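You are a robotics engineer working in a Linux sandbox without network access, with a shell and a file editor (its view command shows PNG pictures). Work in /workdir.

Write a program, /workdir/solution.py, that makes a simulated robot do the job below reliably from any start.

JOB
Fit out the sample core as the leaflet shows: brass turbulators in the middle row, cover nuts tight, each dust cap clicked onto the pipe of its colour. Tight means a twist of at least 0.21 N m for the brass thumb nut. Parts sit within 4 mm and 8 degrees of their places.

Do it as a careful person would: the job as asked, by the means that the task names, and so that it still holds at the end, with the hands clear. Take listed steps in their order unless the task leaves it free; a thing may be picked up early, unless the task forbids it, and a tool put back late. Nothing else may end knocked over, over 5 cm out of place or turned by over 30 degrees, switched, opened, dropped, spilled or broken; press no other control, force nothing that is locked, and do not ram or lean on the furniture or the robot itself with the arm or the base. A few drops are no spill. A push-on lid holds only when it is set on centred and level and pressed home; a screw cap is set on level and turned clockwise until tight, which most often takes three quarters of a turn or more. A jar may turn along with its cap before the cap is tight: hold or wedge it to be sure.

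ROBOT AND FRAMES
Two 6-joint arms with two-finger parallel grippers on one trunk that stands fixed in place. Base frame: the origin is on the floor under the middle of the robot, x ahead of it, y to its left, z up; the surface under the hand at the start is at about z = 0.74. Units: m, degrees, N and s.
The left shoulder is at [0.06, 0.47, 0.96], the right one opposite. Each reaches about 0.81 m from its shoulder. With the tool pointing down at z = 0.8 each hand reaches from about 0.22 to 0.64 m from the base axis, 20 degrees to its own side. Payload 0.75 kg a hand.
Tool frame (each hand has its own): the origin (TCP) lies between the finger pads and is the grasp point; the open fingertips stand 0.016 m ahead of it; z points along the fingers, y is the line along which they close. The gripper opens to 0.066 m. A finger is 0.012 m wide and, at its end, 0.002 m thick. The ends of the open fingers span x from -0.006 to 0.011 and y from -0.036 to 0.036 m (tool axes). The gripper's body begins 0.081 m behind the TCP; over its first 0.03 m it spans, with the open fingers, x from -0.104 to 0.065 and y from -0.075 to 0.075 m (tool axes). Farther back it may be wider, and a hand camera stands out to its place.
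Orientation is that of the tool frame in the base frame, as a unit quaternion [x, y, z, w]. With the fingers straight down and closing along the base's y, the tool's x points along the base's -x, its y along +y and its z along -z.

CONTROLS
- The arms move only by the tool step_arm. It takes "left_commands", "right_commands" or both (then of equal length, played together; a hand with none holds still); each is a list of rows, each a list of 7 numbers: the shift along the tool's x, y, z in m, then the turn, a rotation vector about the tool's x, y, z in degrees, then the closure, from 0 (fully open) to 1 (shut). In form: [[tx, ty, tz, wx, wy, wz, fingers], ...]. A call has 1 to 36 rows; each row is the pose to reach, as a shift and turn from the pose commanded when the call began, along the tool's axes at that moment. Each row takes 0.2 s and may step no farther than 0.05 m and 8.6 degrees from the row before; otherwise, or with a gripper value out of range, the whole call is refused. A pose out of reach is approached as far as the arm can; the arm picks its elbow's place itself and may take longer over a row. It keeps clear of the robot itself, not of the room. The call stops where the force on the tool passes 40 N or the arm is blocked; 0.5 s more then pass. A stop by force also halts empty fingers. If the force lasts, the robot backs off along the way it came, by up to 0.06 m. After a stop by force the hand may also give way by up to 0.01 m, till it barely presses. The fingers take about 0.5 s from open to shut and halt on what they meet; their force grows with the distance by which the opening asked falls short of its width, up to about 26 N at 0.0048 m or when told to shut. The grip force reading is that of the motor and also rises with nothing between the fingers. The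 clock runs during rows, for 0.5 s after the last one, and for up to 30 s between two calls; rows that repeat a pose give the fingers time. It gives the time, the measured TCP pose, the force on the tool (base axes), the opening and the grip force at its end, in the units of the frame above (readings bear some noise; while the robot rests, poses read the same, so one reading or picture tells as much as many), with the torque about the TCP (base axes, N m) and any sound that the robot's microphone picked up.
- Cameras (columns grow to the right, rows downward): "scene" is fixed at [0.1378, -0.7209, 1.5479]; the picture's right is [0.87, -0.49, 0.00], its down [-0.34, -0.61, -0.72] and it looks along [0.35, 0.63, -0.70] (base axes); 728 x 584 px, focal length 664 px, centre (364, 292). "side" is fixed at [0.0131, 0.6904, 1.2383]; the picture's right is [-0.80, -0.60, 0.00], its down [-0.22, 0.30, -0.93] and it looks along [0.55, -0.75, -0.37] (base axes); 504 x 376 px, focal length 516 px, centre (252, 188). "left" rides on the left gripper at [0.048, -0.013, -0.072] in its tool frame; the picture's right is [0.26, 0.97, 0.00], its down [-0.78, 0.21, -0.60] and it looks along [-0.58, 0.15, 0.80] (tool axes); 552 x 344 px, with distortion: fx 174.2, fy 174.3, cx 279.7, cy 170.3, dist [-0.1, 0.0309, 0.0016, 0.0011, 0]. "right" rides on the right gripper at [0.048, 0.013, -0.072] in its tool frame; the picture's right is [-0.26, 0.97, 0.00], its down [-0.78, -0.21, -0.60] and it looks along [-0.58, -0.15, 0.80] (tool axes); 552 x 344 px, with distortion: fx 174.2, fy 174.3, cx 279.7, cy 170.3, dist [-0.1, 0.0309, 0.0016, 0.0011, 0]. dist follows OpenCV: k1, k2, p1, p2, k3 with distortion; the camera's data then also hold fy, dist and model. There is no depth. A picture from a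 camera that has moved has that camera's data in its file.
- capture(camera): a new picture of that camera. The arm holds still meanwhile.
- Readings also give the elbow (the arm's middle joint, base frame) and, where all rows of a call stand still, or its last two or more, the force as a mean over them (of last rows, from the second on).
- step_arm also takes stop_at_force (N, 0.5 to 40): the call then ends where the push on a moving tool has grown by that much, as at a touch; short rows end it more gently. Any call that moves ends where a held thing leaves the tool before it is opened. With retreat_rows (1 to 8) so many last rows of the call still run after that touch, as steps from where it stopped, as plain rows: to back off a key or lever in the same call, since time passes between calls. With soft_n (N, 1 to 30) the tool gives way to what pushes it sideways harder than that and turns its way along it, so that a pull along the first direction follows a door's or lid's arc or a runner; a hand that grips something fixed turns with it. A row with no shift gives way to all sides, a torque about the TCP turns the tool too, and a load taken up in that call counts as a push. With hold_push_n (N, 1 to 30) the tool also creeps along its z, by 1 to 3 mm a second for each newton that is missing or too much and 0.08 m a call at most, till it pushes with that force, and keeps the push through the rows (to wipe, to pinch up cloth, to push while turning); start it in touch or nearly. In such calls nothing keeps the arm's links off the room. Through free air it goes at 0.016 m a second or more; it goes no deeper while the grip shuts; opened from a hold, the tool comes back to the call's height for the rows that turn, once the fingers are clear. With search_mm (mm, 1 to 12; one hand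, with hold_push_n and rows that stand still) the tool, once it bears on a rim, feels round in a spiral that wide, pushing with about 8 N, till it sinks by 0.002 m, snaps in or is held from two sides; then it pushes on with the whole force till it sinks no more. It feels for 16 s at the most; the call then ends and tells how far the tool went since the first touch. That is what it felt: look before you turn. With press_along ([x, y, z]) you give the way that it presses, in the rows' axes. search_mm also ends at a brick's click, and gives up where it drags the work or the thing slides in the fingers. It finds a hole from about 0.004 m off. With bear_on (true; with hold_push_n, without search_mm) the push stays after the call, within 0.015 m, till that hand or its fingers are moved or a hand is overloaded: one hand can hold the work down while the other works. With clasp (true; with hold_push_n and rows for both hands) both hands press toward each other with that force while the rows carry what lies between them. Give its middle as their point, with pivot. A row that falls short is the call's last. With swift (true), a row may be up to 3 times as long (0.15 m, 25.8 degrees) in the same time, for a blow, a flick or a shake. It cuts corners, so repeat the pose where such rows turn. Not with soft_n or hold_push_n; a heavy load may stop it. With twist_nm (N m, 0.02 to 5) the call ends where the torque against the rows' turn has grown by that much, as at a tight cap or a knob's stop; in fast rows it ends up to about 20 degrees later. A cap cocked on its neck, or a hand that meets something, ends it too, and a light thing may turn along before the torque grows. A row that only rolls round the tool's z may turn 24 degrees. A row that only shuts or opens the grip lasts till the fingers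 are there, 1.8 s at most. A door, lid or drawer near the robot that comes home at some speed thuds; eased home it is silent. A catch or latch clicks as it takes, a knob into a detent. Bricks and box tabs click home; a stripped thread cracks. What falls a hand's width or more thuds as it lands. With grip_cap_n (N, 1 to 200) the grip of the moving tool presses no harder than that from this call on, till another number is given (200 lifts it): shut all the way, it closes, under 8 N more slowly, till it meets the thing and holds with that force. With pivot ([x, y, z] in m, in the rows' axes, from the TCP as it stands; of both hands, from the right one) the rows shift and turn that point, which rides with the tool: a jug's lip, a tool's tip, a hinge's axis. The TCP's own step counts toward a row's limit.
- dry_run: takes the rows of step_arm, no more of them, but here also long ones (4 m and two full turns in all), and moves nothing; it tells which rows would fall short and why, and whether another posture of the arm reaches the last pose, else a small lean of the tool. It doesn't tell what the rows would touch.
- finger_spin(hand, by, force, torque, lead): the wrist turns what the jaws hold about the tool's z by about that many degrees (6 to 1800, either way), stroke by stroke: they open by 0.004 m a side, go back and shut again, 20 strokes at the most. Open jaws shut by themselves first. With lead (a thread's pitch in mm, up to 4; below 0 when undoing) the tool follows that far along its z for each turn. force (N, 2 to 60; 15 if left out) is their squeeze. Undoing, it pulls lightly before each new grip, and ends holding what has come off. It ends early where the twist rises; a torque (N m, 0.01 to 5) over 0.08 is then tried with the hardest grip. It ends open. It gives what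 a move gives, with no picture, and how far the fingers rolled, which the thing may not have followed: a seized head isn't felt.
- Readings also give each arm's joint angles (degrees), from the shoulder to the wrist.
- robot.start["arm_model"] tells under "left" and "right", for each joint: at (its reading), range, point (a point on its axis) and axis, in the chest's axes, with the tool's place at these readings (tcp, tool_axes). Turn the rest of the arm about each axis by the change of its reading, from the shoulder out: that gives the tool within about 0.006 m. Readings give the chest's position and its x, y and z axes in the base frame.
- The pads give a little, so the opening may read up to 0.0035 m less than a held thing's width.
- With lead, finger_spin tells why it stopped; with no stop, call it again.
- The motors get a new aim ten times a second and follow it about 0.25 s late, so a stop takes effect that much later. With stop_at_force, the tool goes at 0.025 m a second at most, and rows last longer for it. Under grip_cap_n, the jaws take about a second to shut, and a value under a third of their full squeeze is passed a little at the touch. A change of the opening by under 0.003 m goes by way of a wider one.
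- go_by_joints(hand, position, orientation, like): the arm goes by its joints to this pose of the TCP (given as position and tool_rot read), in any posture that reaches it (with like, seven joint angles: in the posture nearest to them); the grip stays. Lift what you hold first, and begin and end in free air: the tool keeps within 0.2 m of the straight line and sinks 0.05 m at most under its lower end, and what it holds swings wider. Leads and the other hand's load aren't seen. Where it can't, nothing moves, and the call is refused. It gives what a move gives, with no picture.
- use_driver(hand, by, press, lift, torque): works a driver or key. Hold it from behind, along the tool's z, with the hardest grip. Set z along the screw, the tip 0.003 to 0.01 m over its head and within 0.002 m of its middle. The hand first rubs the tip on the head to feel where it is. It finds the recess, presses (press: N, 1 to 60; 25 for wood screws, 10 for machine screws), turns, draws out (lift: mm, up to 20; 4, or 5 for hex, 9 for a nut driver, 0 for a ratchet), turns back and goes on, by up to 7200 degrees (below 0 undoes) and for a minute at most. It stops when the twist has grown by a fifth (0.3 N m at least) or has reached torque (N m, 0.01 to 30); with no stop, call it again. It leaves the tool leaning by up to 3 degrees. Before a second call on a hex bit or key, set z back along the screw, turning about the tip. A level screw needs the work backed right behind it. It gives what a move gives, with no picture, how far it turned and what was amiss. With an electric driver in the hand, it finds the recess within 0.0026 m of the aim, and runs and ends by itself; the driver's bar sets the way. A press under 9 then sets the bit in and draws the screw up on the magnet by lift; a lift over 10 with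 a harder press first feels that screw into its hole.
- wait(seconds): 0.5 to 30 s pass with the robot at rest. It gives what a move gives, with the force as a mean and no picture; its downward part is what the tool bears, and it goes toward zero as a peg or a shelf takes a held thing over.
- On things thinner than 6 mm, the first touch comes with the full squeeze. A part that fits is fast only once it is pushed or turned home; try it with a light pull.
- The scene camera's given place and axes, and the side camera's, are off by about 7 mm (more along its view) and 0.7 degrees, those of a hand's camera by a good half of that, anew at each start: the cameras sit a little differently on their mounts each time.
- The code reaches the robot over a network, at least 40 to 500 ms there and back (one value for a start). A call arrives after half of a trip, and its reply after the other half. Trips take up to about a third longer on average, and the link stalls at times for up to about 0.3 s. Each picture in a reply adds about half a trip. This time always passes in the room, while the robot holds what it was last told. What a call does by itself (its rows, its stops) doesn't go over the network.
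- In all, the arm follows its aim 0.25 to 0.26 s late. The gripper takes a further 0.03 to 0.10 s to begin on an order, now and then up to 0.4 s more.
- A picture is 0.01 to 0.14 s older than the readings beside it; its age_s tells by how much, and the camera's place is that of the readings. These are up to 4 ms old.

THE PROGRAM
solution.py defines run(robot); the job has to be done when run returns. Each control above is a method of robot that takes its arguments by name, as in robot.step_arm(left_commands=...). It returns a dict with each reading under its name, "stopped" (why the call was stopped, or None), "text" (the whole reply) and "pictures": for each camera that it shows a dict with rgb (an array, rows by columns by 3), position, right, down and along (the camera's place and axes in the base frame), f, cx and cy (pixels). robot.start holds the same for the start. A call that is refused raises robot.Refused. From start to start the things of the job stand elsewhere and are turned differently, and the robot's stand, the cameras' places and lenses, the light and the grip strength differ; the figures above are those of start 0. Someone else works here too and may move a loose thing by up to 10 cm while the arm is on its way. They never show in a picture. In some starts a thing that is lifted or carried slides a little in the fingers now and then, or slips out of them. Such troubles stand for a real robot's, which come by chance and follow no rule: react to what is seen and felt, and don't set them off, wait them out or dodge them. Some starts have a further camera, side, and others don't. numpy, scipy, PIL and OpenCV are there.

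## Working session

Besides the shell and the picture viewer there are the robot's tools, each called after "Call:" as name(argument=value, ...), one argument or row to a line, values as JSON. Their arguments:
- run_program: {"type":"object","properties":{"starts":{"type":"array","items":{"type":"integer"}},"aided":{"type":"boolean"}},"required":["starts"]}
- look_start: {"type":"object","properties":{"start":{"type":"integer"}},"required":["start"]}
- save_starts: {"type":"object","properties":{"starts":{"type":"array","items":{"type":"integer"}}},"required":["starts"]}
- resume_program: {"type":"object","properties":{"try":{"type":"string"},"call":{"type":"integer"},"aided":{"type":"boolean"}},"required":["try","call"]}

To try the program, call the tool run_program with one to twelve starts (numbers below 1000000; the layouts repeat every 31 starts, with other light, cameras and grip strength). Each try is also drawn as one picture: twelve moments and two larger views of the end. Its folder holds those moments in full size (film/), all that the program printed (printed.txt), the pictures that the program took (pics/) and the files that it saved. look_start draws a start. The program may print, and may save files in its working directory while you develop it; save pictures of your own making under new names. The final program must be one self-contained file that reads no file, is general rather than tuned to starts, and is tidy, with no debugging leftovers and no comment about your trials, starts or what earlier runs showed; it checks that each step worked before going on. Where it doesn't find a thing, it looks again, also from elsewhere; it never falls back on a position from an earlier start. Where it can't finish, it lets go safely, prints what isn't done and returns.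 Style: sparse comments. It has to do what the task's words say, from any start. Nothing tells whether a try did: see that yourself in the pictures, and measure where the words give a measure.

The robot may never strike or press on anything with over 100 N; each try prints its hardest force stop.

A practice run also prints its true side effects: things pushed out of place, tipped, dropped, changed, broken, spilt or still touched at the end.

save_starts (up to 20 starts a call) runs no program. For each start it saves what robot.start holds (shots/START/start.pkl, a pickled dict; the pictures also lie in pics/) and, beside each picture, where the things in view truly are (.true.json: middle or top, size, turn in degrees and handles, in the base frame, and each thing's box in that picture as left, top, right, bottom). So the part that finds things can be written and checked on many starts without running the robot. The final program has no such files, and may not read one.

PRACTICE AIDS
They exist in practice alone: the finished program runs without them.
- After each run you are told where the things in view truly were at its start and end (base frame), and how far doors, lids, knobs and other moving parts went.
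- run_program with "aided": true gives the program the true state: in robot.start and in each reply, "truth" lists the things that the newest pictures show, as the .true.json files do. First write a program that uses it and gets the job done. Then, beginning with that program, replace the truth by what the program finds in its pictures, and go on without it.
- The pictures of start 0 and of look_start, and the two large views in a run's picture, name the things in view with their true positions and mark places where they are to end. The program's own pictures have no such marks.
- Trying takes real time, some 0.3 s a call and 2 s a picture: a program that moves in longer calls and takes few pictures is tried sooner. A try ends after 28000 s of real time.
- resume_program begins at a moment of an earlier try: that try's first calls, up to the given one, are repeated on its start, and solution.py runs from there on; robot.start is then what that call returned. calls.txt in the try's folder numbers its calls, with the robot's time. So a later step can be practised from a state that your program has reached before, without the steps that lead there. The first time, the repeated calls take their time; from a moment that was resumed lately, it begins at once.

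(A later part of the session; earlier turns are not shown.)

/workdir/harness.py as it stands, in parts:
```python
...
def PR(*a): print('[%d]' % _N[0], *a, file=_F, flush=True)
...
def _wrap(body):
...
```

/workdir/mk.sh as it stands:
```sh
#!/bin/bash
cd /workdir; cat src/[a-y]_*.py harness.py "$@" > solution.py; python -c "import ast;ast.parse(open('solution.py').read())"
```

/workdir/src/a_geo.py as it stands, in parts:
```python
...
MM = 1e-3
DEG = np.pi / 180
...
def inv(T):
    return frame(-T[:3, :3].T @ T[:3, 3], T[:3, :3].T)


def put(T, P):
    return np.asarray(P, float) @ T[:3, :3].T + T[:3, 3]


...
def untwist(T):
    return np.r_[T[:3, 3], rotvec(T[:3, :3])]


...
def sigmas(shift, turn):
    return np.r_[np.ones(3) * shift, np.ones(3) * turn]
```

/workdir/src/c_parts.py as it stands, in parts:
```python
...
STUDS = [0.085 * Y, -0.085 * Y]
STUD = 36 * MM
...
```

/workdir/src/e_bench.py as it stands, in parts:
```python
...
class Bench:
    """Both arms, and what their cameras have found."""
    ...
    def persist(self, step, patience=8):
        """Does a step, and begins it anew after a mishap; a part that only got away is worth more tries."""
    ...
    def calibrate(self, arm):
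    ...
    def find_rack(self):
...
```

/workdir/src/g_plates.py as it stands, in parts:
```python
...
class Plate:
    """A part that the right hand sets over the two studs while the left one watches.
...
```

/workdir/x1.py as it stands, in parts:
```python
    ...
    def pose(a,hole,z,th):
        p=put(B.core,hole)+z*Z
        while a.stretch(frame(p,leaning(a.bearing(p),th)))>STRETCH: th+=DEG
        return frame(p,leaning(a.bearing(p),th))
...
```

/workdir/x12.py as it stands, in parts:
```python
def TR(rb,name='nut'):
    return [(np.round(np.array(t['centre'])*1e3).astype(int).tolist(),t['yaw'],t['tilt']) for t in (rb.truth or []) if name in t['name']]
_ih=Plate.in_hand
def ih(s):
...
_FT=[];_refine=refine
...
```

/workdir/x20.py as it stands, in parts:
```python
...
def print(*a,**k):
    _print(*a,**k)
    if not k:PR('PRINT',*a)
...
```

```bash
cd /workdir; python - <<'EOF'
s=open('x12.py').read()
i=s.index('_ih=Plate.in_hand');j=s.index('_FT=[]')
s=s[:i]+'''_pi=Plate.pose_in
def pi(s,v,ex):
    n=len(_FT);r=_pi(s,v,ex);f=max(_FT[n:],key=lambda f:2*f.count-f.shown.sum());_LOG[-1].update(seen=f.T,name=s.name,pose=v.pose,ex=ex,rtool=s.arm.tool,rop=s.arm.opening)
    W=inv(s.bench.core)@v.pose@f.T
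    PR('INHAND',s.name,r is not None,untwist(inv(ex)@v.pose@f.T)/sigmas(MM,DEG),f.count,'%.2f'%f.share,'holes',(put(W,s.holes)-STUDS-(STUD-s.hollow)*Z).ravel()*1e3,'op %.1f'%(s.arm.opening*1e3),TR(s.bench.robot,'header '+s.name));return r
Plate.pose_in=pi
'''+s[j:]
open('x12.py','w').write(s)
EOF
cat > x22.py <<'EOF'
def body(robot):
    B=Bench(robot);L,R=B.arms
    B.calibrate(R);B.calibrate(L);B.find_rack();B.wanted=[]
    for P in (Gasket,Cover):
        try:B.persist(P(B).fit);PR('DONE',P.name)
        except Trouble as e:print(P.name,e)
    print('end')
run=_wrap(body)
EOF
./mk.sh x12.py x22.py
```

```text
(no output)
```

Call:
run_program(
  starts=[26,1,4,24],
  aided=true,
)

```text
start 26: the program ran to its end; ended at 208 s after 131 calls; force stops 0; side effects: none; picture: runs/043_start26/film.png
truly, at the start (base frame, m): steel turbulator middle [0.492, 0.314, 0.786], turned -89.0 degrees; steel turbulator middle [0.506, 0.235, 0.786], turned -80.0 degrees; steel turbulator middle [0.537, 0.322, 0.786], turned -71.0 degrees; steel turbulator middle [0.544, 0.283, 0.786], turned -89.0 degrees; steel turbulator middle [0.59, 0.291, 0.786], turned -80.0 degrees; steel turbulator middle [0.597, 0.252, 0.786], turned -71.0 degrees; steel turbulator middle [0.628, 0.339, 0.786], turned -89.0 degrees; steel turbulator middle [0.635, 0.299, 0.786], turned -80.0 degrees; brass turbulator middle [0.499, 0.275, 0.786], turned -71.0 degrees; brass turbulator middle [0.552, 0.244, 0.786], turned -89.0 degrees; brass turbulator middle [0.583, 0.331, 0.786], turned -80.0 degrees; header gasket middle [0.452, -0.227, 0.757], turned -91.0 degrees; header cover middle [0.67, -0.24, 0.765], turned -112.0 degrees; brass thumb nut middle [0.424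, 0.003, 0.747], turned -102.0 degrees; brass thumb nut middle [0.388, -0.085, 0.747], turned -60.0 degrees; red dust cap middle [0.372, -0.012, 0.748], turned -90.0 degrees
truly, at the end (base frame, m): steel turbulator middle [0.492, 0.314, 0.786], turned -89.0 degrees; steel turbulator middle [0.506, 0.235, 0.786], turned -80.0 degrees; steel turbulator middle [0.537, 0.322, 0.786], turned -71.0 degrees; steel turbulator middle [0.544, 0.283, 0.786], turned -89.0 degrees; steel turbulator middle [0.59, 0.291, 0.786], turned -80.0 degrees; steel turbulator middle [0.597, 0.252, 0.786], turned -71.0 degrees; steel turbulator middle [0.628, 0.339, 0.786], turned -89.0 degrees; steel turbulator middle [0.635, 0.299, 0.786], turned -80.0 degrees; brass turbulator middle [0.499, 0.275, 0.786], turned -71.0 degrees; brass turbulator middle [0.552, 0.244, 0.786], turned -89.0 degrees; brass turbulator middle [0.583, 0.331, 0.786], turned -80.0 degrees; header gasket middle [0.535, 0.03, 0.813], turned -90.0 degrees; header cover middle [0.534, 0.03, 0.839], turned -90.0 degrees; brass thumb nut middle [0.424, 0.003, 0.747], turned -102.0 degrees; brass thumb nut middle [0.388, -0.085, 0.747], turned -60.0 degrees; red dust cap middle [0.372, -0.012, 0.748], turned -90.0 degrees
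end

start 1: the program ran to its end; ended at 198 s after 132 calls; force stops 0; side effects: none; picture: runs/043_start1/film.png
truly, at the start (base frame, m): steel turbulator middle [0.524, 0.37, 0.786], turned -126.0 degrees; steel turbulator middle [0.488, 0.299, 0.786], turned -117.0 degrees; steel turbulator middle [0.565, 0.349, 0.786], turned -108.0 degrees; steel turbulator middle [0.547, 0.314, 0.786], turned -126.0 degrees; steel turbulator middle [0.588, 0.293, 0.786], turned -117.0 degrees; steel turbulator middle [0.569, 0.257, 0.786], turned -108.0 degrees; steel turbulator middle [0.647, 0.307, 0.786], turned -126.0 degrees; steel turbulator middle [0.629, 0.272, 0.786], turned -117.0 degrees; brass turbulator middle [0.506, 0.335, 0.786], turned -108.0 degrees; brass turbulator middle [0.528, 0.278, 0.786], turned -126.0 degrees; brass turbulator middle [0.606, 0.328, 0.786], turned -117.0 degrees; header gasket middle [0.491, -0.239, 0.757], turned -97.0 degrees; header cover middle [0.691, -0.302, 0.765], turned -101.0 degrees; brass thumb nut middle [0.435, 0.08, 0.747], turned -119.0 degrees; brass thumb nut middle [0.474, 0.023, 0.747], turned -140.0 degrees; red dust cap middle [0.388, -0.009, 0.748], turned -151.0 degrees
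truly, at the end (base frame, m): steel turbulator middle [0.524, 0.37, 0.786], turned -126.0 degrees; steel turbulator middle [0.488, 0.299, 0.786], turned -117.0 degrees; steel turbulator middle [0.565, 0.349, 0.786], turned -108.0 degrees; steel turbulator middle [0.547, 0.314, 0.786], turned -126.0 degrees; steel turbulator middle [0.588, 0.293, 0.786], turned -117.0 degrees; steel turbulator middle [0.569, 0.257, 0.786], turned -108.0 degrees; steel turbulator middle [0.647, 0.307, 0.786], turned -126.0 degrees; steel turbulator middle [0.629, 0.272, 0.786], turned -117.0 degrees; brass turbulator middle [0.506, 0.335, 0.786], turned -108.0 degrees; brass turbulator middle [0.528, 0.278, 0.786], turned -126.0 degrees; brass turbulator middle [0.606, 0.328, 0.786], turned -117.0 degrees; header gasket middle [0.585, 0.029, 0.813], turned -90.0 degrees; header cover middle [0.585, 0.029, 0.839], turned -90.0 degrees; brass thumb nut middle [0.435, 0.08, 0.747], turned -119.0 degrees; brass thumb nut middle [0.474, 0.023, 0.747], turned -140.0 degrees; red dust cap middle [0.388, -0.009, 0.748], turned -151.0 degrees
end

start 4: the program ran to its end; ended at 241 s after 142 calls; force stops 0; side effects: none; picture: runs/043_start4/film.png
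truly, at the start (base frame, m): steel turbulator middle [0.46, 0.24, 0.786], turned -81.0 degrees; steel turbulator middle [0.485, 0.163, 0.786], turned -72.0 degrees; steel turbulator middle [0.504, 0.254, 0.786], turned -63.0 degrees; steel turbulator middle [0.516, 0.215, 0.786], turned -81.0 degrees; steel turbulator middle [0.56, 0.229, 0.786], turned -72.0 degrees; steel turbulator middle [0.572, 0.191, 0.786], turned -63.0 degrees; steel turbulator middle [0.592, 0.282, 0.786], turned -81.0 degrees; steel turbulator middle [0.604, 0.243, 0.786], turned -72.0 degrees; brass turbulator middle [0.472, 0.202, 0.786], turned -63.0 degrees; brass turbulator middle [0.528, 0.177, 0.786], turned -81.0 degrees; brass turbulator middle [0.548, 0.268, 0.786], turned -72.0 degrees; header gasket middle [0.58, -0.245, 0.757], turned -90.0 degrees; header cover middle [0.73, -0.251, 0.765], turned 88.0 degrees; brass thumb nut middle [0.517, 0.02, 0.747], turned -64.0 degrees; brass thumb nut middle [0.346, -0.127, 0.747], turned -67.0 degrees; red dust cap middle [0.516, -0.051, 0.748], turned -87.0 degrees
truly, at the end (base frame, m): steel turbulator middle [0.46, 0.24, 0.786], turned -81.0 degrees; steel turbulator middle [0.485, 0.163, 0.786], turned -72.0 degrees; steel turbulator middle [0.504, 0.254, 0.786], turned -63.0 degrees; steel turbulator middle [0.56, 0.229, 0.786], turned -72.0 degrees; steel turbulator middle [0.572, 0.191, 0.786], turned -63.0 degrees; steel turbulator middle [0.592, 0.282, 0.786], turned -81.0 degrees; steel turbulator middle [0.604, 0.243, 0.786], turned -72.0 degrees; brass turbulator middle [0.472, 0.202, 0.786], turned -63.0 degrees; brass turbulator middle [0.548, 0.268, 0.786], turned -72.0 degrees; header gasket middle [0.635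, 0.031, 0.813], turned -90.0 degrees; header cover middle [0.636, 0.031, 0.839], turned 90.0 degrees; brass thumb nut middle [0.517, 0.02, 0.747], turned -64.0 degrees; brass thumb nut middle [0.346, -0.127, 0.747], turned -67.0 degrees; red dust cap middle [0.516, -0.051, 0.748], turned -87.0 degrees; blue dust cap middle [0.453, -0.012, 0.748], turned 27.0 degrees; sample core leaflet middle [0.816, 0.139, 0.873], turned -78.0 degrees
end

start 24: the program ran to its end; ended at 188 s after 130 calls; force stops 0; side effects: none; picture: runs/043_start24/film.png
truly, at the start (base frame, m): steel turbulator middle [0.464, 0.226, 0.786], turned -130.0 degrees; steel turbulator middle [0.423, 0.157, 0.786], turned -121.0 degrees; steel turbulator middle [0.504, 0.202, 0.786], turned -112.0 degrees; steel turbulator middle [0.483, 0.168, 0.786], turned -130.0 degrees; steel turbulator middle [0.523, 0.144, 0.786], turned -121.0 degrees; steel turbulator middle [0.502, 0.11, 0.786], turned -112.0 degrees; steel turbulator middle [0.583, 0.154, 0.786], turned -130.0 degrees; steel turbulator middle [0.562, 0.12, 0.786], turned -121.0 degrees; brass turbulator middle [0.444, 0.191, 0.786], turned -112.0 degrees; brass turbulator middle [0.462, 0.133, 0.786], turned -130.0 degrees; brass turbulator middle [0.543, 0.178, 0.786], turned -121.0 degrees; header gasket middle [0.535, -0.446, 0.757], turned -55.0 degrees; header cover middle [0.73, -0.38, 0.765], turned -84.0 degrees; brass thumb nut middle [0.535, -0.277, 0.747], turned -108.0 degrees; brass thumb nut middle [0.433, -0.215, 0.747], turned -66.0 degrees; red dust cap middle [0.336, -0.211, 0.748], turned -152.0 degrees
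truly, at the end (base frame, m): steel turbulator middle [0.504, 0.202, 0.786], turned -112.0 degrees; steel turbulator middle [0.483, 0.168, 0.786], turned -130.0 degrees; steel turbulator middle [0.523, 0.144, 0.786], turned -121.0 degrees; steel turbulator middle [0.502, 0.11, 0.786], turned -112.0 degrees; steel turbulator middle [0.583, 0.154, 0.786], turned -130.0 degrees; steel turbulator middle [0.562, 0.12, 0.786], turned -121.0 degrees; brass turbulator middle [0.462, 0.133, 0.786], turned -130.0 degrees; brass turbulator middle [0.543, 0.178, 0.786], turned -121.0 degrees; header gasket middle [0.535, -0.12, 0.813], turned -90.0 degrees; header cover middle [0.535, -0.12, 0.839], turned -90.0 degrees; brass thumb nut middle [0.535, -0.277, 0.747], turned -108.0 degrees; brass thumb nut middle [0.433, -0.215, 0.747], turned -66.0 degrees; red dust cap middle [0.336, -0.211, 0.748], turned -152.0 degrees; blue dust cap middle [0.383, -0.029, 0.748], turned -68.0 degrees; sample core leaflet middle [0.802, -0.038, 0.873], turned -94.0 degrees; turbulator stand middle [0.503, 0.156, 0.775], turned -121.0 degrees
end
```

```bash
cd /workdir && wc -l src/*.py && cat clean.sh mk.sh sm.sh && cat src/g_plates.py
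```

```text
   110 src/a_geo.py
   272 src/b_view.py
   281 src/c_parts.py
   414 src/d_arm.py
   237 src/e_bench.py
   207 src/f_turb.py
   228 src/g_plates.py
   355 src/h_small.py
    33 src/i_run.py
  2137 total
#!/bin/bash
cd /workdir; cat src/[a-y]_*.py | grep -v "self\.dbg(" > solution.py; python -c "import ast;ast.parse(open('solution.py').read())"
#!/bin/bash
cd /workdir; cat src/[a-y]_*.py harness.py "$@" > solution.py; python -c "import ast;ast.parse(open('solution.py').read())"
#!/bin/bash
# summary of a run: troubles, picks, finishing times, weak signs
for d in "$@"; do echo "== $d"; f=runs/$d/log.txt
grep -E "TROUBLE|PICK|PUT|DONE (Gasket|Cover|Nut|Cap)|Traceback|Error|heard" $f | grep -v "NOTE" | sed -E 's/ +/ /g' | cut -c1-130
echo "blade min $(grep BLADE $f | grep -oE ' 0\.[0-9]{2} op' | sort | head -2 | tr -d '\n') n=$(grep -c BLADE $f) moves=$(grep -c 'MOVE' $f) tabs $(grep TAB $f | awk '{print $NF}' | sort | head -3 | tr '\n' ' ') inhand=$(grep -c INHAND $f) first=$(grep -c 'NOTE first' $f) slip=$(grep -c 'NOTE slip' $f)"
done


# ---------------------------------------------------------------- gasket and cover

LYING = np.array([1, 1, 0.3, 0.1, 0.1, 1])


def tip_grip(point, azimuth, lean, depth):
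    """The tool's pose with the pads over a point and the fingertips this far below it."""
    return flat(point - (depth + TIP_GAP) * Z, azimuth) @ tab_grip(lean)


class Plate:
    """A part that the right hand sets over the two studs while the left one watches.

    Its frame is in its top face, with the holes on y.
    """

    def __init__(self, bench):
        self.bench, self.arm = bench, bench.right
        self.T = self.held = self.trim = None
        self.holes = np.array(STUDS) - self.thick * Z
        self.underside = np.array([(x, y, -self.thick) for x in np.linspace(-0.061, 0.061, 9)
                                   for y in np.linspace(-0.1, 0.1, 15)])

    def fit_lying(self, view, places):
        fits = [refine(view, self.model, inv(view.pose) @ T, sigmas(4 * MM, 2 * DEG) * LYING) for T in places]
        fit = max(fits, key=lambda f: f.count)
        return levelled(view.pose @ fit.T) if fit.count > 90 and fit.share > 0.68 else None

    def find(self):
        guess = put(self.bench.core, self.near) * (X + Y) + self.rest * Z if self.T is None else self.T[:3, 3]
        for shift, distance in ((0, 0.26), (-0.08 * Y, 0.3), (0.08 * Y, 0.3), (-0.08 * X, 0.33), (0.08 * X, 0.33)):
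            view = self.bench.regard(self.arm, guess + shift, distance)
            T = self.fit_lying(view, scan(view, self.model, guess, (0.2, 0.2), np.arange(-90, 90, 4) * DEG, keep=3))
            if T is not None:
                self.T = flat([*T[:2, 3], self.rest], wrap(yaw_of(T), np.pi))
                return
        raise Trouble("the %s is not in sight" % self.name)

    def drawn_in(self, T):
        """The shift toward the shoulder after which the arm can raise the part."""
        inward = -heading(self.arm.bearing(T[:3, 3]))
        return next(s * inward for s in np.arange(0, 0.4, 0.01)
                    if self.arm.burden(shifted(T, s * inward), self.weight) < LIFTABLE or not self.weight)

    def plan(self):
        arm, place = self.arm, self.bench.core @ frame(self.seat * Z)
        options = [(np.inf, None)]
        for cost, grip in self.grips():
            T = self.T @ grip
            cost += arm.strain(T) + arm.strain(shifted(place @ grip, (STUD + 0.012) * Z))
            if cost < np.inf:
                near = shifted(T, self.drawn_in(T))
                cost += arm.strain(near) + 0.3 * arm.strain(shifted(near, 0.1 * Z)) + apart(T, near, 0.05, 1)
                options.append((cost, grip))
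        cost, grip = min(options, key=lambda option: option[0])
        if cost == np.inf:
            raise Trouble("the %s is out of reach" % self.name)
        return grip

    def draw_in(self):
        """Slides the held part nearer, along a free lane; to get there, the elbow lifts it aside."""
        arm, blocks, lanes = self.arm, self.bench.all_blocks(), []
        shift = self.drawn_in(arm.tool)
        for turn in np.arange(0, -45, -3) * DEG:
            swing = flat(arm.chain.shoulder, turn) @ frame(-arm.chain.shoulder)
            swept = [put(swing @ shifted(self.T, t * shift), self.underside) for t in np.linspace(0 if turn else 0.3, 1, 6)]
            lanes.append((min(gaps(np.vstack(swept) + 9 * MM * Z, blocks).min(), 7 * MM) + 0.002 * turn, turn, swing))
        _, turn, swing = max(lanes, key=lambda lane: lane[0])
        down = arm.tool
        if turn:
            arm.weight, up = self.weight, arm.hoisted(down, 0.028)
            arm.go(up, pace=0.006)
            arm.follow([arm.q - t * np.eye(6)[0] for t in steps_to(-turn, 2 * DEG)], lag=KEPT)
            arm.weight = 0.0
            arm.go(swing @ down, pace=0.005)
        arm.go(swing @ shifted(down, shift), pace=0.008)
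        arm.source = arm.tool

    def lookout(self, grip):
        """The left hand's pose that has the core in view and leaves room for the right one."""
        left, core = self.bench.left, self.bench.core
        carried = np.vstack([put(grip, hand_cloud(OPEN, self.arm.sign)[0]), self.underside * (X + Y)])
        taken = KDTree(np.vstack([put(core, carried) + height * Z for height in (0.03, 0.06, 0.09)]))
        options = [(left.strain(T) + distance / 0.02 + ((lean - 33) / 12) ** 2 + (swing / 25) ** 2, T)
                   for distance in np.arange(0.2, 0.37, 0.02) for swing in range(-40, 21, 10) for lean in range(21, 52, 6)
                   for T in [viewpoint(core[:3, 3] + 0.02 * Z, distance, left.bearing(core[:3, 3]) + swing * DEG, lean * DEG)]]
        for cost, T in sorted(options, key=lambda option: option[0]):
            if cost < np.inf and taken.query(put(T, hand_cloud(OPEN, left.sign)[0]))[0].min() > 0.035:
                return T
        raise Trouble("there is no room to watch the %s" % self.name)

    def keep_watch(self, grip):
        """Posts the left hand, and ties its pictures to what the part is to lie on."""
        left, base = self.bench.left, self.bench.core @ frame((self.seat - self.thick) * Z)
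        left.travel(self.lookout(grip), FLOOR, OPEN)
        seen = appears(left.look(), self.base_model, base)
        if seen is None:
            raise Trouble("the place of the %s is not in sight" % self.name)
        self.trim = base @ inv(seen)

    def watch(self):
        view, hand = self.bench.left.look(), hand_cloud(round(self.arm.opening, 3), self.arm.sign)[0]
        view.pose = self.trim @ view.pose
        for piece in (hand[hand[:, 2] > -0.06], hand[hand[:, 2] < -0.05]):
            view.hide(put(inv(view.pose) @ self.arm.tool, piece), 2)
        return view

    def pick(self, grip):
        arm = self.arm
        arm.travel(shifted(self.T @ grip, 0.05 * Z), FLOOR, self.width + 0.016)
        T = appears(arm.look(), self.model, self.T)
        if T is None:
            raise Slipped("the %s has moved" % self.name)
        self.T = levelled(T)
        arm.dock(self.T @ grip, [PINCH], np.array([30, 16, 6, 0]) * MM, 0.8 * MM, 2)
        self.held = arm.take(self.T, self.underside, self.width)
        if norm(self.drawn_in(arm.tool)):
            self.draw_in()
        arm.weight = self.weight
        arm.go(shifted(arm.tool, 0.05 * Z), pace=0.01)

    def pose_in(self, view, expected):
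        """Where a picture shows the part; None if it is not about where it is expected."""
        T, sigma = inv(view.pose) @ expected, sigmas(2 * MM, 1.5 * DEG)
        starts = [T] + [search(view, self.held_model, T, np.diag(k * sigma), 1.5 * MM, 400) for k in (1, 2)]
        fit = max((refine(view, self.held_model, start, 2 * sigma, (3, 2, 1.5)) for start in starts),
                  key=lambda fit: 2 * fit.count - fit.shown.sum())
        return view.pose @ fit.T if fit.count > 50 and fit.share > 0.55 else None

    def track(self, view):
        """Notes how the part lies in the fingers now."""
        seen = self.pose_in(view, self.arm.tool @ self.held)
        if seen is not None:
            self.held = inv(self.arm.tool) @ seen

    def depth_of(self, T):
        """How far the higher of the two holes has come down its stud."""
        return STUD - put(inv(self.bench.core) @ T, self.holes)[:, 2].max() - self.hollow

    def depth(self):
        self.track(self.watch())
        return self.depth_of(self.arm.tool @ self.held)

    def at_depth(self, depth, wobble=np.eye(4)):
        return self.bench.core @ frame((STUD + self.thick - self.hollow - depth) * Z) @ wobble @ inv(self.held)

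    def thread(self):
        """Lowers the part over the studs, circling lightly and ever wider while it rests on them."""
        arm = self.arm
        for heights, within in ((np.arange(self.hollow + 13 * MM, 8 * MM, -5 * MM), MM), ((6 * MM, 4 * MM), 0.6 * MM),
                                ((2.5 * MM,), 0.5 * MM)):
            self.track(self.watch())
            arm.dock(self.at_depth(0), put(self.held, self.holes), heights, within, 2)
        turns = np.linspace(0, 4 * np.pi, 21)
        for n, radius in enumerate(np.array([0, 2, 3, 4, 2.5, 5, 3.5, 6, 4.5, 7]) * MM):
            depth = (5 + min(n, 0.5 * n + 1)) * MM
            arm.go(*[self.at_depth(depth, flat(size * heading(a + n), 5 * size * np.sin((1.5 + n % 2) * a)))
                     for a, size in zip(turns, radius * np.sin(turns / 4) ** 2) if radius or not a], pace=0.003, lag=KEPT)
            if self.depth() > 3 * MM:
                arm.go(self.at_depth(self.release), pace=0.004, lag=KEPT)
                if self.depth() > 6.5 * MM:
                    return

    def set_on(self):
        arm = self.arm
        self.track(arm.look())
        over = self.at_depth(-0.02 - self.hollow)
        arm.travel(shifted(over, 0.01 * Z - 0.2 * Y - 0.03 * X), over[2, 3] - arm.tool[2, 3] + arm.lowest(arm.tool))
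        arm.go(shifted(over, -2 * MM * heading(arm.bearing(over[:3, 3]))), pace=0.025)
        self.thread()
        arm.let_go(self.width + 0.007, 0.05)
        place = self.bench.core @ frame(self.seat * Z)
        seen = self.pose_in(self.watch(), place)
        if seen is None or apart(seen, place, 4 * MM, 2 * DEG) > 1:
            raise Trouble("the %s has not come down on its seat" % self.name)

    def fit(self):
        self.bench.find_rounds()
        self.find()
        grip = self.plan()
        try:
            self.keep_watch(grip)
            self.pick(grip)
            self.set_on()
        finally:
            self.bench.park(self.bench.left)


class Gasket(Plate):
    name, near, rest, weight = "gasket", np.array([-0.09, -0.28, 0]), TABLE + STAND + GASKET, 0.0
    thick = seat = GASKET
    width = HALF_SHEET[1] - HALF_WINDOW[1]
    model = held_model = staticmethod(gasket_model)
    base_model = staticmethod(core_model)
    hollow, release = 0.0, 15 * MM

    def grips(self):
        for along in np.array([0, -12, -24, -36]) * MM:
            for lean in np.arange(0, 53, 3) * DEG:
                yield ((along / 0.03) ** 2 + (lean / (40 * DEG)) ** 2,
                       tip_grip(np.array([along, self.width / 2 - HALF_SHEET[1], 0]), 0, lean, 7 * MM))

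    def fit(self):
        super().fit()
        self.bench.standing.append(block(self.T, (0.069, 0.057), -GASKET))


class Cover(Plate):
    name, near, rest, weight = "cover", np.array([0.12, -0.28, 0]), TABLE + COVER, 0.45
    thick, seat = COVER, GASKET + COVER
    width = 2 * NOZZLE_RADIUS
    model = staticmethod(cover_model)
    held_model = staticmethod(functools.partial(cover_model, hue=ANY))
    base_model = staticmethod(gasket_model)
    hollow, release = 20.5 * MM, 14 * MM

    def grips(self):
        for azimuth in np.arange(-10, 81, 5) * DEG:
            for lean in np.arange(15, 59, 3) * DEG:
                yield (lean / (40 * DEG)) ** 2, tip_grip(5 * MM * heading(azimuth) * np.sin(lean), azimuth, lean, -5 * MM)

    def fit(self):
        super().fit()
        top = self.bench.core @ frame(self.seat * Z)
        self.bench.standing += [block(top, HALF_COVER, 0), block(top, (0, 0), NOZZLE, NOZZLE_RADIUS)]
        self.bench.floor = top[2, 3] + NOZZLE + 0.014
```

```bash
cd /workdir && grep -E "INHAND|APPEARS" runs/043_start*/log.txt | cut -c1-260
```

```text
runs/043_start1/log.txt:[53] APPEARS [ 0.03 -0.02  0.06 -0.12  0.09 -0.05] 314 0.98
runs/043_start1/log.txt:[55] APPEARS [ 1.19  0.36 -0.7   0.17  0.1  -0.11] 139 0.91
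runs/043_start1/log.txt:[64] INHAND gasket True [-1.09 -0.49  0.47  0.39 -0.19  0.32] 111 0.93 holes [ -83.71 -269.04  -44.91 -102.64 -267.98  -46.3 ] op 25.0 [([490, -238, 804], -97.0, 0)]
runs/043_start1/log.txt:[67] INHAND gasket True [-0.54  0.56 -0.39 -0.3  -0.11 -0.25] 220 0.96 holes [-3.26 -0.03 20.48 -3.53 -0.03 20.28] op 25.0 [([582, 30, 870], -90.0, 0)]
runs/043_start1/log.txt:[70] INHAND gasket True [ 0.02 -0.09 -0.44 -0.15 -0.05 -0.05] 223 0.99 holes [ 0.08 -0.24  7.48  0.03 -0.24  8.63] op 25.0 [([585, 30, 858], -90.0, 0)]
runs/043_start1/log.txt:[75] INHAND gasket True [-0.22  0.29  0.39 -0.04  0.11  0.04] 221 0.99 holes [ 0.01  1.08  4.15 -0.33  1.08  4.03] op 25.0 [([585, 31, 854], -90.0, 0)]
runs/043_start1/log.txt:[80] INHAND gasket True [ 0.21 -0.04  0.89  0.36 -0.08  0.01] 216 0.97 holes [ 0.93 -0.51 -1.49 -0.35 -0.5  -2.83] op 25.0 [([585, 29, 847], -90.0, 1)]
runs/043_start1/log.txt:[82] INHAND gasket True [ 0.21 -0.25 -0.43  0.29 -0.12  0.18] 203 0.93 holes [  0.4   -0.87  -9.64   0.76  -0.87 -10.19] op 25.0 [([585, 29, 840], -90.0, 1)]
runs/043_start1/log.txt:[84] INHAND gasket True [ 0.05 -0.29  0.19 -0.42  0.39 -0.25] 190 0.89 holes [  0.15  -0.93 -17.05  -0.01  -0.92 -15.16] op 25.0 [([585, 29, 834], -90.0, 1)]
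runs/043_start1/log.txt:[87] INHAND gasket True [ 0.13 -0.62  0.15 -0.39 -0.07  0.08] 236 0.91 holes [  0.02  -0.64 -36.44   0.25  -0.63 -35.27] op 33.3 [([585, 29, 813], -90.0, 0)]
runs/043_start1/log.txt:[92] APPEARS [-0.16 -0.89  0.32 -0.22 -0.    0.06] 239 0.87
runs/043_start1/log.txt:[94] APPEARS [-0.82  0.07 -0.12  0.09 -0.01 -0.09] 115 0.93
runs/043_start1/log.txt:[106] INHAND cover True [ 0.35  1.01 -0.35  0.76 -0.43  1.47] 62 0.65 holes [  58.46 -388.73  -40.17   20.06 -384.33  -39.6 ] op 42.9 [([623, -357, 813], -103.0, 1)]
runs/043_start1/log.txt:[109] INHAND cover True [ 0.83  0.65 -0.71  0.2   0.16  0.16] 186 0.85 holes [-0.2  -0.35 41.92 -0.25 -0.35 40.9 ] op 42.9 [([584, 28, 894], -90.0, 0)]
runs/043_start1/log.txt:[117] INHAND cover True [ 0.22 -0.21 -0.3  -0.16  0.11 -0.07] 166 0.86 holes [ 0.66 -0.83  7.79  0.39 -0.82  8.44] op 42.9 [([585, 28, 861], -90.0, 1)]
runs/043_start1/log.txt:[121] INHAND cover True [-0.33  0.36  0.48 -0.04  0.05  0.05] 171 0.91 holes [-0.52  0.2   3.71 -0.54  0.2   4.1 ] op 42.9 [([584, 29, 856], -90.0, 1)]
runs/043_start1/log.txt:[126] INHAND cover True [ 0.03 -0.13  0.18  0.42 -0.37  0.15] 162 0.90 holes [ 0.6   0.13 -3.99  0.31  0.14 -5.32] op 42.8 [([585, 29, 848], -90.0, 1)]
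runs/043_start1/log.txt:[128] INHAND cover True [ 0.62 -0.36 -1.29  0.18 -0.82  0.73] 150 0.85 holes [ -0.02   0.14 -11.49   1.04   0.17 -14.03] op 42.6 [([585, 29, 840], -90.0, 1)]
runs/043_start1/log.txt:[131] INHAND cover True [ 0.38  0.07 -0.04 -0.17 -0.09  0.37] 222 0.90 holes [ -0.12  -0.   -13.79   0.96   0.   -13.28] op 50.8 [([585, 29, 839], -90.0, 0)]
runs/043_start24/log.txt:[53] APPEARS [-0.06  0.28  0.09 -0.02  0.05 -0.04] 326 0.99
runs/043_start24/log.txt:[55] APPEARS [ 0.98 -0.17  0.15 -0.33  0.56  0.02] 183 0.95
runs/043_start24/log.txt:[64] INHAND gasket True [-0.38  0.41 -0.06 -0.14  0.21  0.23] 98 0.95 holes [ -48.08 -339.77  -45.08   49.94 -308.67  -45.09] op 25.3 [([535, -444, 804], -55.0, 0)]
runs/043_start24/log.txt:[67] INHAND gasket True [ 0.5   0.04 -0.59  0.07 -0.31 -0.11] 254 0.98 holes [-1.46 -0.31 20.82 -0.69 -0.31 19.99] op 25.3 [([533, -120, 870], -90.0, 1)]
runs/043_start24/log.txt:[71] INHAND gasket True [-0.03  0.02  0.22 -0.08  0.26 -0.15] 253 0.98 holes [ 0.3   0.05  7.81 -0.45  0.05  7.91] op 25.3 [([535, -120, 857], -90.0, 0)]
runs/043_start24/log.txt:[75] INHAND gasket True [-0.02  0.02  0.13  0.08 -0.18  0.13] 248 0.98 holes [-0.35  0.06  3.45 -0.05  0.06  3.31] op 25.3 [([534, -120, 853], -90.0, 0)]
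runs/043_start24/log.txt:[80] INHAND gasket True [-0.13 -0.08  0.12 -0.1   0.05 -0.  ] 242 0.96 holes [ 0.21  0.36 -4.29  0.13  0.36 -4.15] op 25.3 [([535, -120, 845], -90.0, 0)]
runs/043_start24/log.txt:[82] INHAND gasket True [ 0.5  -0.42 -0.59  0.01 -0.15 -0.12] 240 0.97 holes [  1.38  -0.68 -15.28   1.25  -0.68 -15.18] op 25.3 [([535, -120, 835], -90.0, 0)]
runs/043_start24/log.txt:[85] INHAND gasket True [ 0.94 -0.83 -0.73 -0.51 -0.21 -0.23] 254 0.91 holes [  1.28  -0.85 -37.48   0.61  -0.84 -35.98] op 33.1 [([535, -120, 813], -90.0, 0)]
runs/043_start24/log.txt:[90] APPEARS [ 0.57 -0.95 -0.49 -0.18 -0.08  0.02] 266 0.93
runs/043_start24/log.txt:[92] APPEARS [-1.17  0.46  0.    0.1  -0.11  0.1 ] 138 0.83
runs/043_start24/log.txt:[104] INHAND cover True [-0.25 -0.18  0.45 -0.06  0.23  0.29] 160 0.82 holes [  95.81 -516.42  -42.02   42.39 -507.81  -40.81] op 43.2 [([603, -632, 810], -108.0, 0)]
runs/043_start24/log.txt:[107] INHAND cover True [ 0.41  1.43 -0.    0.24  0.19  0.01] 213 0.87 holes [-1.22  2.05 42.27 -0.38  2.06 40.51] op 43.2 [([535, -119, 893], -90.0, 1)]
runs/043_start24/log.txt:[116] INHAND cover True [ 0.04 -0.15  0.15  0.1  -0.05  0.03] 219 0.96 holes [-0.67 -0.25  7.18 -0.51 -0.25  7.04] op 43.2 [([535, -121, 858], -90.0, 0)]
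runs/043_start24/log.txt:[119] INHAND cover True [-0.05 -0.13 -0.24 -0.04 -0.05 -0.03] 215 0.96 holes [-0.28 -0.43  3.45  0.09 -0.42  4.5 ] op 43.2 [([535, -121, 855], -90.0, 1)]
runs/043_start24/log.txt:[124] INHAND cover True [-0.08 -0.39 -0.19  0.04 -0.06  0.11] 207 0.96 holes [-1.01 -0.33 -5.24  0.16 -0.32 -4.78] op 43.2 [([535, -121, 847], -90.0, 1)]
runs/043_start24/log.txt:[126] INHAND cover True [ 0.89  0.32 -1.26  0.1  -0.56  0.13] 181 0.85 holes [  0.37   0.33 -13.06   0.8    0.34 -13.87] op 43.2 [([535, -120, 839], -90.0, 0)]
runs/043_start24/log.txt:[129] INHAND cover True [-0.13  0.62  1.26  0.05 -0.28 -0.04] 251 0.88 holes [  0.05   0.64 -12.17  -0.06   0.64 -12.31] op 51.4 [([535, -120, 839], -90.0, 0)]
runs/043_start26/log.txt:[53] APPEARS [ 0.15  0.08 -0.13 -0.14 -0.04 -0.02] 320 0.98
runs/043_start26/log.txt:[55] APPEARS [0.7  0.83 1.33 0.12 0.14 0.03] 141 0.92
runs/043_start26/log.txt:[63] INHAND gasket True [-0.18  0.03 -0.74  0.05 -0.55  0.16] 78 0.91 holes [ -82.26 -255.36  -43.38  -84.1  -255.35  -44.39] op 25.0 [([450, -225, 804], -91.0, 1)]
runs/043_start26/log.txt:[66] INHAND gasket True [ 0.29 -0.5  -0.53 -0.35  0.32 -0.29] 237 0.99 holes [-2.99 -1.26 20.64 -2.79 -1.26 20.75] op 25.0 [([532, 29, 871], -90.0, 1)]
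runs/043_start26/log.txt:[70] INHAND gasket True [ 0.14  0.04  0.26  0.68 -0.74  0.07] 221 0.93 holes [-0.09  0.22  8.62 -0.03  0.23  6.84] op 25.0 [([534, 30, 858], -90.0, 0)]
runs/043_start26/log.txt:[74] INHAND gasket True [-0.31  0.26 -0.43 -0.34  0.64 -0.05] 232 0.99 holes [-0.25  0.55  4.28  0.01  0.56  4.64] op 25.0 [([535, 31, 854], -90.0, 1)]
runs/043_start26/log.txt:[79] INHAND gasket True [ 0.05 -0.02  0.2  -0.11  0.08  0.08] 228 0.98 holes [ 0.29  0.99 -0.81  1.17  0.99 -0.8 ] op 25.0 [([535, 31, 849], -90.0, 0)]
runs/043_start26/log.txt:[81] INHAND gasket True [-0.03 -0.44  0.07 -0.1  -0.15 -0.1 ] 225 0.98 holes [-0.12 -0.   -4.65  0.43 -0.   -4.59] op 25.0 [([535, 31, 845], -90.0, 0)]
runs/043_start26/log.txt:[83] INHAND gasket True [-0.02  0.13 -0.24  0.12  0.1   0.03] 220 0.96 holes [  0.21  -0.05 -13.5    0.22  -0.04 -14.35] op 25.0 [([535, 31, 836], -90.0, 0)]
runs/043_start26/log.txt:[86] INHAND gasket True [-0.44 -0.1   0.15 -0.64  0.11 -0.24] 250 0.94 holes [ -0.09  -0.13 -36.8   -0.8   -0.12 -34.91] op 32.8 [([535, 30, 813], -90.0, 0)]
runs/043_start26/log.txt:[91] APPEARS [-0.48 -0.12 -0.08 -0.34 -0.1  -0.1 ] 264 0.93
runs/043_start26/log.txt:[93] APPEARS [-0.78 -0.76  1.7   0.1  -0.15 -0.07] 125 0.93
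runs/043_start26/log.txt:[103] INHAND cover True [-0.11  1.15 -0.08  0.7  -0.58 -0.44] 55 0.62 holes [ 108.92 -305.75  -37.96   41.74 -291.91  -37.9 ] op 43.5 [([608, -269, 812], -113.0, 1)]
runs/043_start26/log.txt:[106] INHAND cover True [ 1.74 -0.32  0.6   0.49  0.38  0.09] 219 0.96 holes [-0.29 -1.32 43.9  -0.1  -1.31 41.92] op 43.5 [([534, 29, 895], -90.0, 0)]
runs/043_start26/log.txt:[115] INHAND cover True [-0.43  0.27 -0.49  0.19 -0.27 -0.06] 197 0.98 holes [-1.09  0.34  6.9  -0.79  0.34  6.11] op 43.5 [([533, 31, 859], -90.0, 0)]
runs/043_start26/log.txt:[120] INHAND cover True [-0.16  0.11 -0.01 -0.01 -0.11 -0.02] 178 0.89 holes [-1.13  0.23  1.17 -0.55  0.23  1.32] op 43.5 [([533, 31, 854], -90.0, 1)]
runs/043_start26/log.txt:[125] INHAND cover True [ 0.12 -0.2  -0.84 -0.03  0.24 -0.01] 173 0.87 holes [ 0.57 -0.66 -4.14  0.13 -0.66 -3.96] op 43.5 [([534, 30, 849], -90.0, 0)]
runs/043_start26/log.txt:[127] INHAND cover True [ 0.52 -0.37 -0.49 -0.74 -0.33 -0.04] 171 0.90 holes [  1.22  -0.81 -12.09   0.64  -0.8  -10.62] op 43.5 [([534, 30, 842], -90.0, 0)]
runs/043_start26/log.txt:[130] INHAND cover True [ 0.45 -0.37 -0.15 -0.05 -0.27 -0.05] 230 0.85 holes [  0.64  -0.39 -13.72   0.5   -0.39 -13.58] op 51.5 [([534, 30, 839], -90.0, 0)]
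runs/043_start4/log.txt:[53] APPEARS [-0.24 -0.06  0.07 -0.04  0.12 -0.09] 318 0.95
runs/043_start4/log.txt:[55] APPEARS [-1.47  0.57 -0.54  0.04  0.39  0.06] 175 0.95
runs/043_start4/log.txt:[63] INHAND gasket True [ 2.24 -1.85 -0.45  0.22  0.22 -0.12] 130 0.91 holes [ -53.53 -275.5   -43.14  -52.73 -275.5   -43.58] op 24.8 [([582, -246, 806], -90.0, 0)]
runs/043_start4/log.txt:[66] INHAND gasket True [-0.36  0.31  0.02 -0.05 -0.11 -0.44] 256 0.98 holes [-3.47  0.58 20.55 -3.53  0.58 20.05] op 24.8 [([631, 31, 870], -90.0, 0)]
runs/043_start4/log.txt:[70] INHAND gasket True [-0.18 -0.08 -0.24 -0.07  0.04  0.11] 255 0.97 holes [ 0.59 -0.25  6.8   0.59 -0.25  7.14] op 24.8 [([635, 30, 857], -90.0, 0)]
runs/043_start4/log.txt:[73] INHAND gasket True [ 0.48 -0.21  0.21  0.03 -0.09 -0.13] 259 0.98 holes [ 0.84 -0.1   5.15  0.35 -0.1   4.92] op 24.8 [([635, 30, 855], -90.0, 0)]
runs/043_start4/log.txt:[78] INHAND gasket True [-0.09  0.32 -0.21 -0.21  0.12  0.01] 254 0.96 holes [ 0.51  0.19 -2.58  0.3   0.19 -3.26] op 24.8 [([635, 31, 847], -90.0, 0)]
runs/043_start4/log.txt:[80] INHAND gasket True [ 0.34 -0.24 -0.52 -0.05 -0.08 -0.2 ] 245 0.94 holes [ 0.04 -1.01 -5.69 -0.26 -1.01 -6.37] op 24.8 [([634, 29, 844], -90.0, 0)]
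runs/043_start4/log.txt:[82] INHAND gasket True [ 0.25 -0.06 -0.44  0.16 -0.1   0.1 ] 239 0.92 holes [  0.28  -0.61 -11.72   0.17  -0.6  -13.34] op 24.8 [([634, 30, 838], -90.0, 1)]
runs/043_start4/log.txt:[85] INHAND gasket True [ 0.8   0.46 -0.26 -0.32  0.29 -0.16] 262 0.92 holes [  1.03   0.45 -36.74   0.56   0.45 -35.77] op 32.9 [([635, 30, 813], -90.0, 0)]
runs/043_start4/log.txt:[90] APPEARS [ 1.23 -0.6  -0.85 -0.41  0.18 -0.3 ] 267 0.94
runs/043_start4/log.txt:[92] APPEARS [-0.83  0.17 -0.    0.12  0.03 -0.08] 119 0.84
runs/043_start4/log.txt:[105] INHAND cover True [ 0.27  0.12  0.02  0.29 -0.   -5.  ] 83 0.63 holes [  43.8  -477.53  -41.23  -23.66 -463.56  -39.23] op 42.3 [([646, -441, 812], 67.0, 1)]
runs/043_start4/log.txt:[108] INHAND cover True [-1.03  0.06  0.78  0.53 -0.08  0.56] 189 0.87 holes [-0.08 -0.99 43.47  1.27 -0.98 41.69] op 42.3 [([637, 29, 894], 90.0, 1)]
runs/043_start4/log.txt:[116] INHAND cover True [ 0.17  0.32 -0.18  0.07 -0.2  -0.2 ] 182 0.91 holes [ 0.64 -0.26  6.9  -0.26 -0.26  7.29] op 42.3 [([637, 30, 859], 89.0, 1)]
runs/043_start4/log.txt:[119] INHAND cover True [ 0.11 -0.37 -0.53 -0.06  0.05  0.01] 182 0.91 holes [-0.15  0.15  3.64 -0.07  0.15  3.46] op 42.3 [([636, 30, 855], 90.0, 1)]
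runs/043_start4/log.txt:[124] INHAND cover True [-0.06  0.07  0.31  0.05 -0.03 -0.01] 184 0.93 holes [0.18 0.46 1.34 0.69 0.47 0.64] op 42.3 [([636, 31, 853], 90.0, 0)]
runs/043_start4/log.txt:[126] INHAND cover True [-0.02  0.2  -0.16  0.2  -0.12  0.07] 184 0.93 holes [0.37 2.75 2.37 0.64 2.75 1.26] op 42.3 [([636, 33, 853], 90.0, 0)]
runs/043_start4/log.txt:[128] INHAND cover True [ 0.17  0.42 -0.07  0.34 -0.47  0.11] 184 0.91 holes [2.33 2.21 3.71 2.33 2.22 1.79] op 42.3 [([638, 32, 854], 90.0, 1)]
runs/043_start4/log.txt:[130] INHAND cover True [-0.01 -0.15  0.03  0.33 -0.25  0.  ] 177 0.91 holes [-0.18  0.79 -2.24  1.19  0.8  -1.94] op 42.3 [([636, 31, 849], 90.0, 1)]
runs/043_start4/log.txt:[132] INHAND cover True [-0.37 -0.11  0.37  0.46 -0.48 -0.21] 172 0.89 holes [-0.52  0.67 -6.3  -0.04  0.67 -5.34] op 42.3 [([636, 31, 845], 90.0, 1)]
runs/043_start4/log.txt:[134] INHAND cover True [-0.07 -0.17 -0.11 -0.04  0.09  0.15] 168 0.87 holes [-0.23  0.71 -6.77  0.41  0.72 -5.44] op 42.3 [([636, 31, 845], 90.0, 1)]
runs/043_start4/log.txt:[136] INHAND cover True [-0.45 -1.72 -1.19  0.44 -0.6   0.14] 161 0.86 holes [ -0.06  -1.12 -11.68   0.23  -1.12 -12.73] op 42.3 [([635, 29, 840], 90.0, 0)]
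runs/043_start4/log.txt:[138] INHAND cover True [-0.71  0.17  0.7   0.33  0.01  0.18] 174 0.93 holes [-0.2   0.82 -7.49  0.51  0.82 -7.92] op 42.3 [([636, 31, 844], 90.0, 0)]
runs/043_start4/log.txt:[141] INHAND cover True [ 0.06  0.18  1.08  0.18 -0.07  0.23] 287 0.93 holes [ -0.25   0.26 -12.15   0.43   0.26 -12.69] op 51.2 [([636, 31, 839], 90.0, 0)]
```

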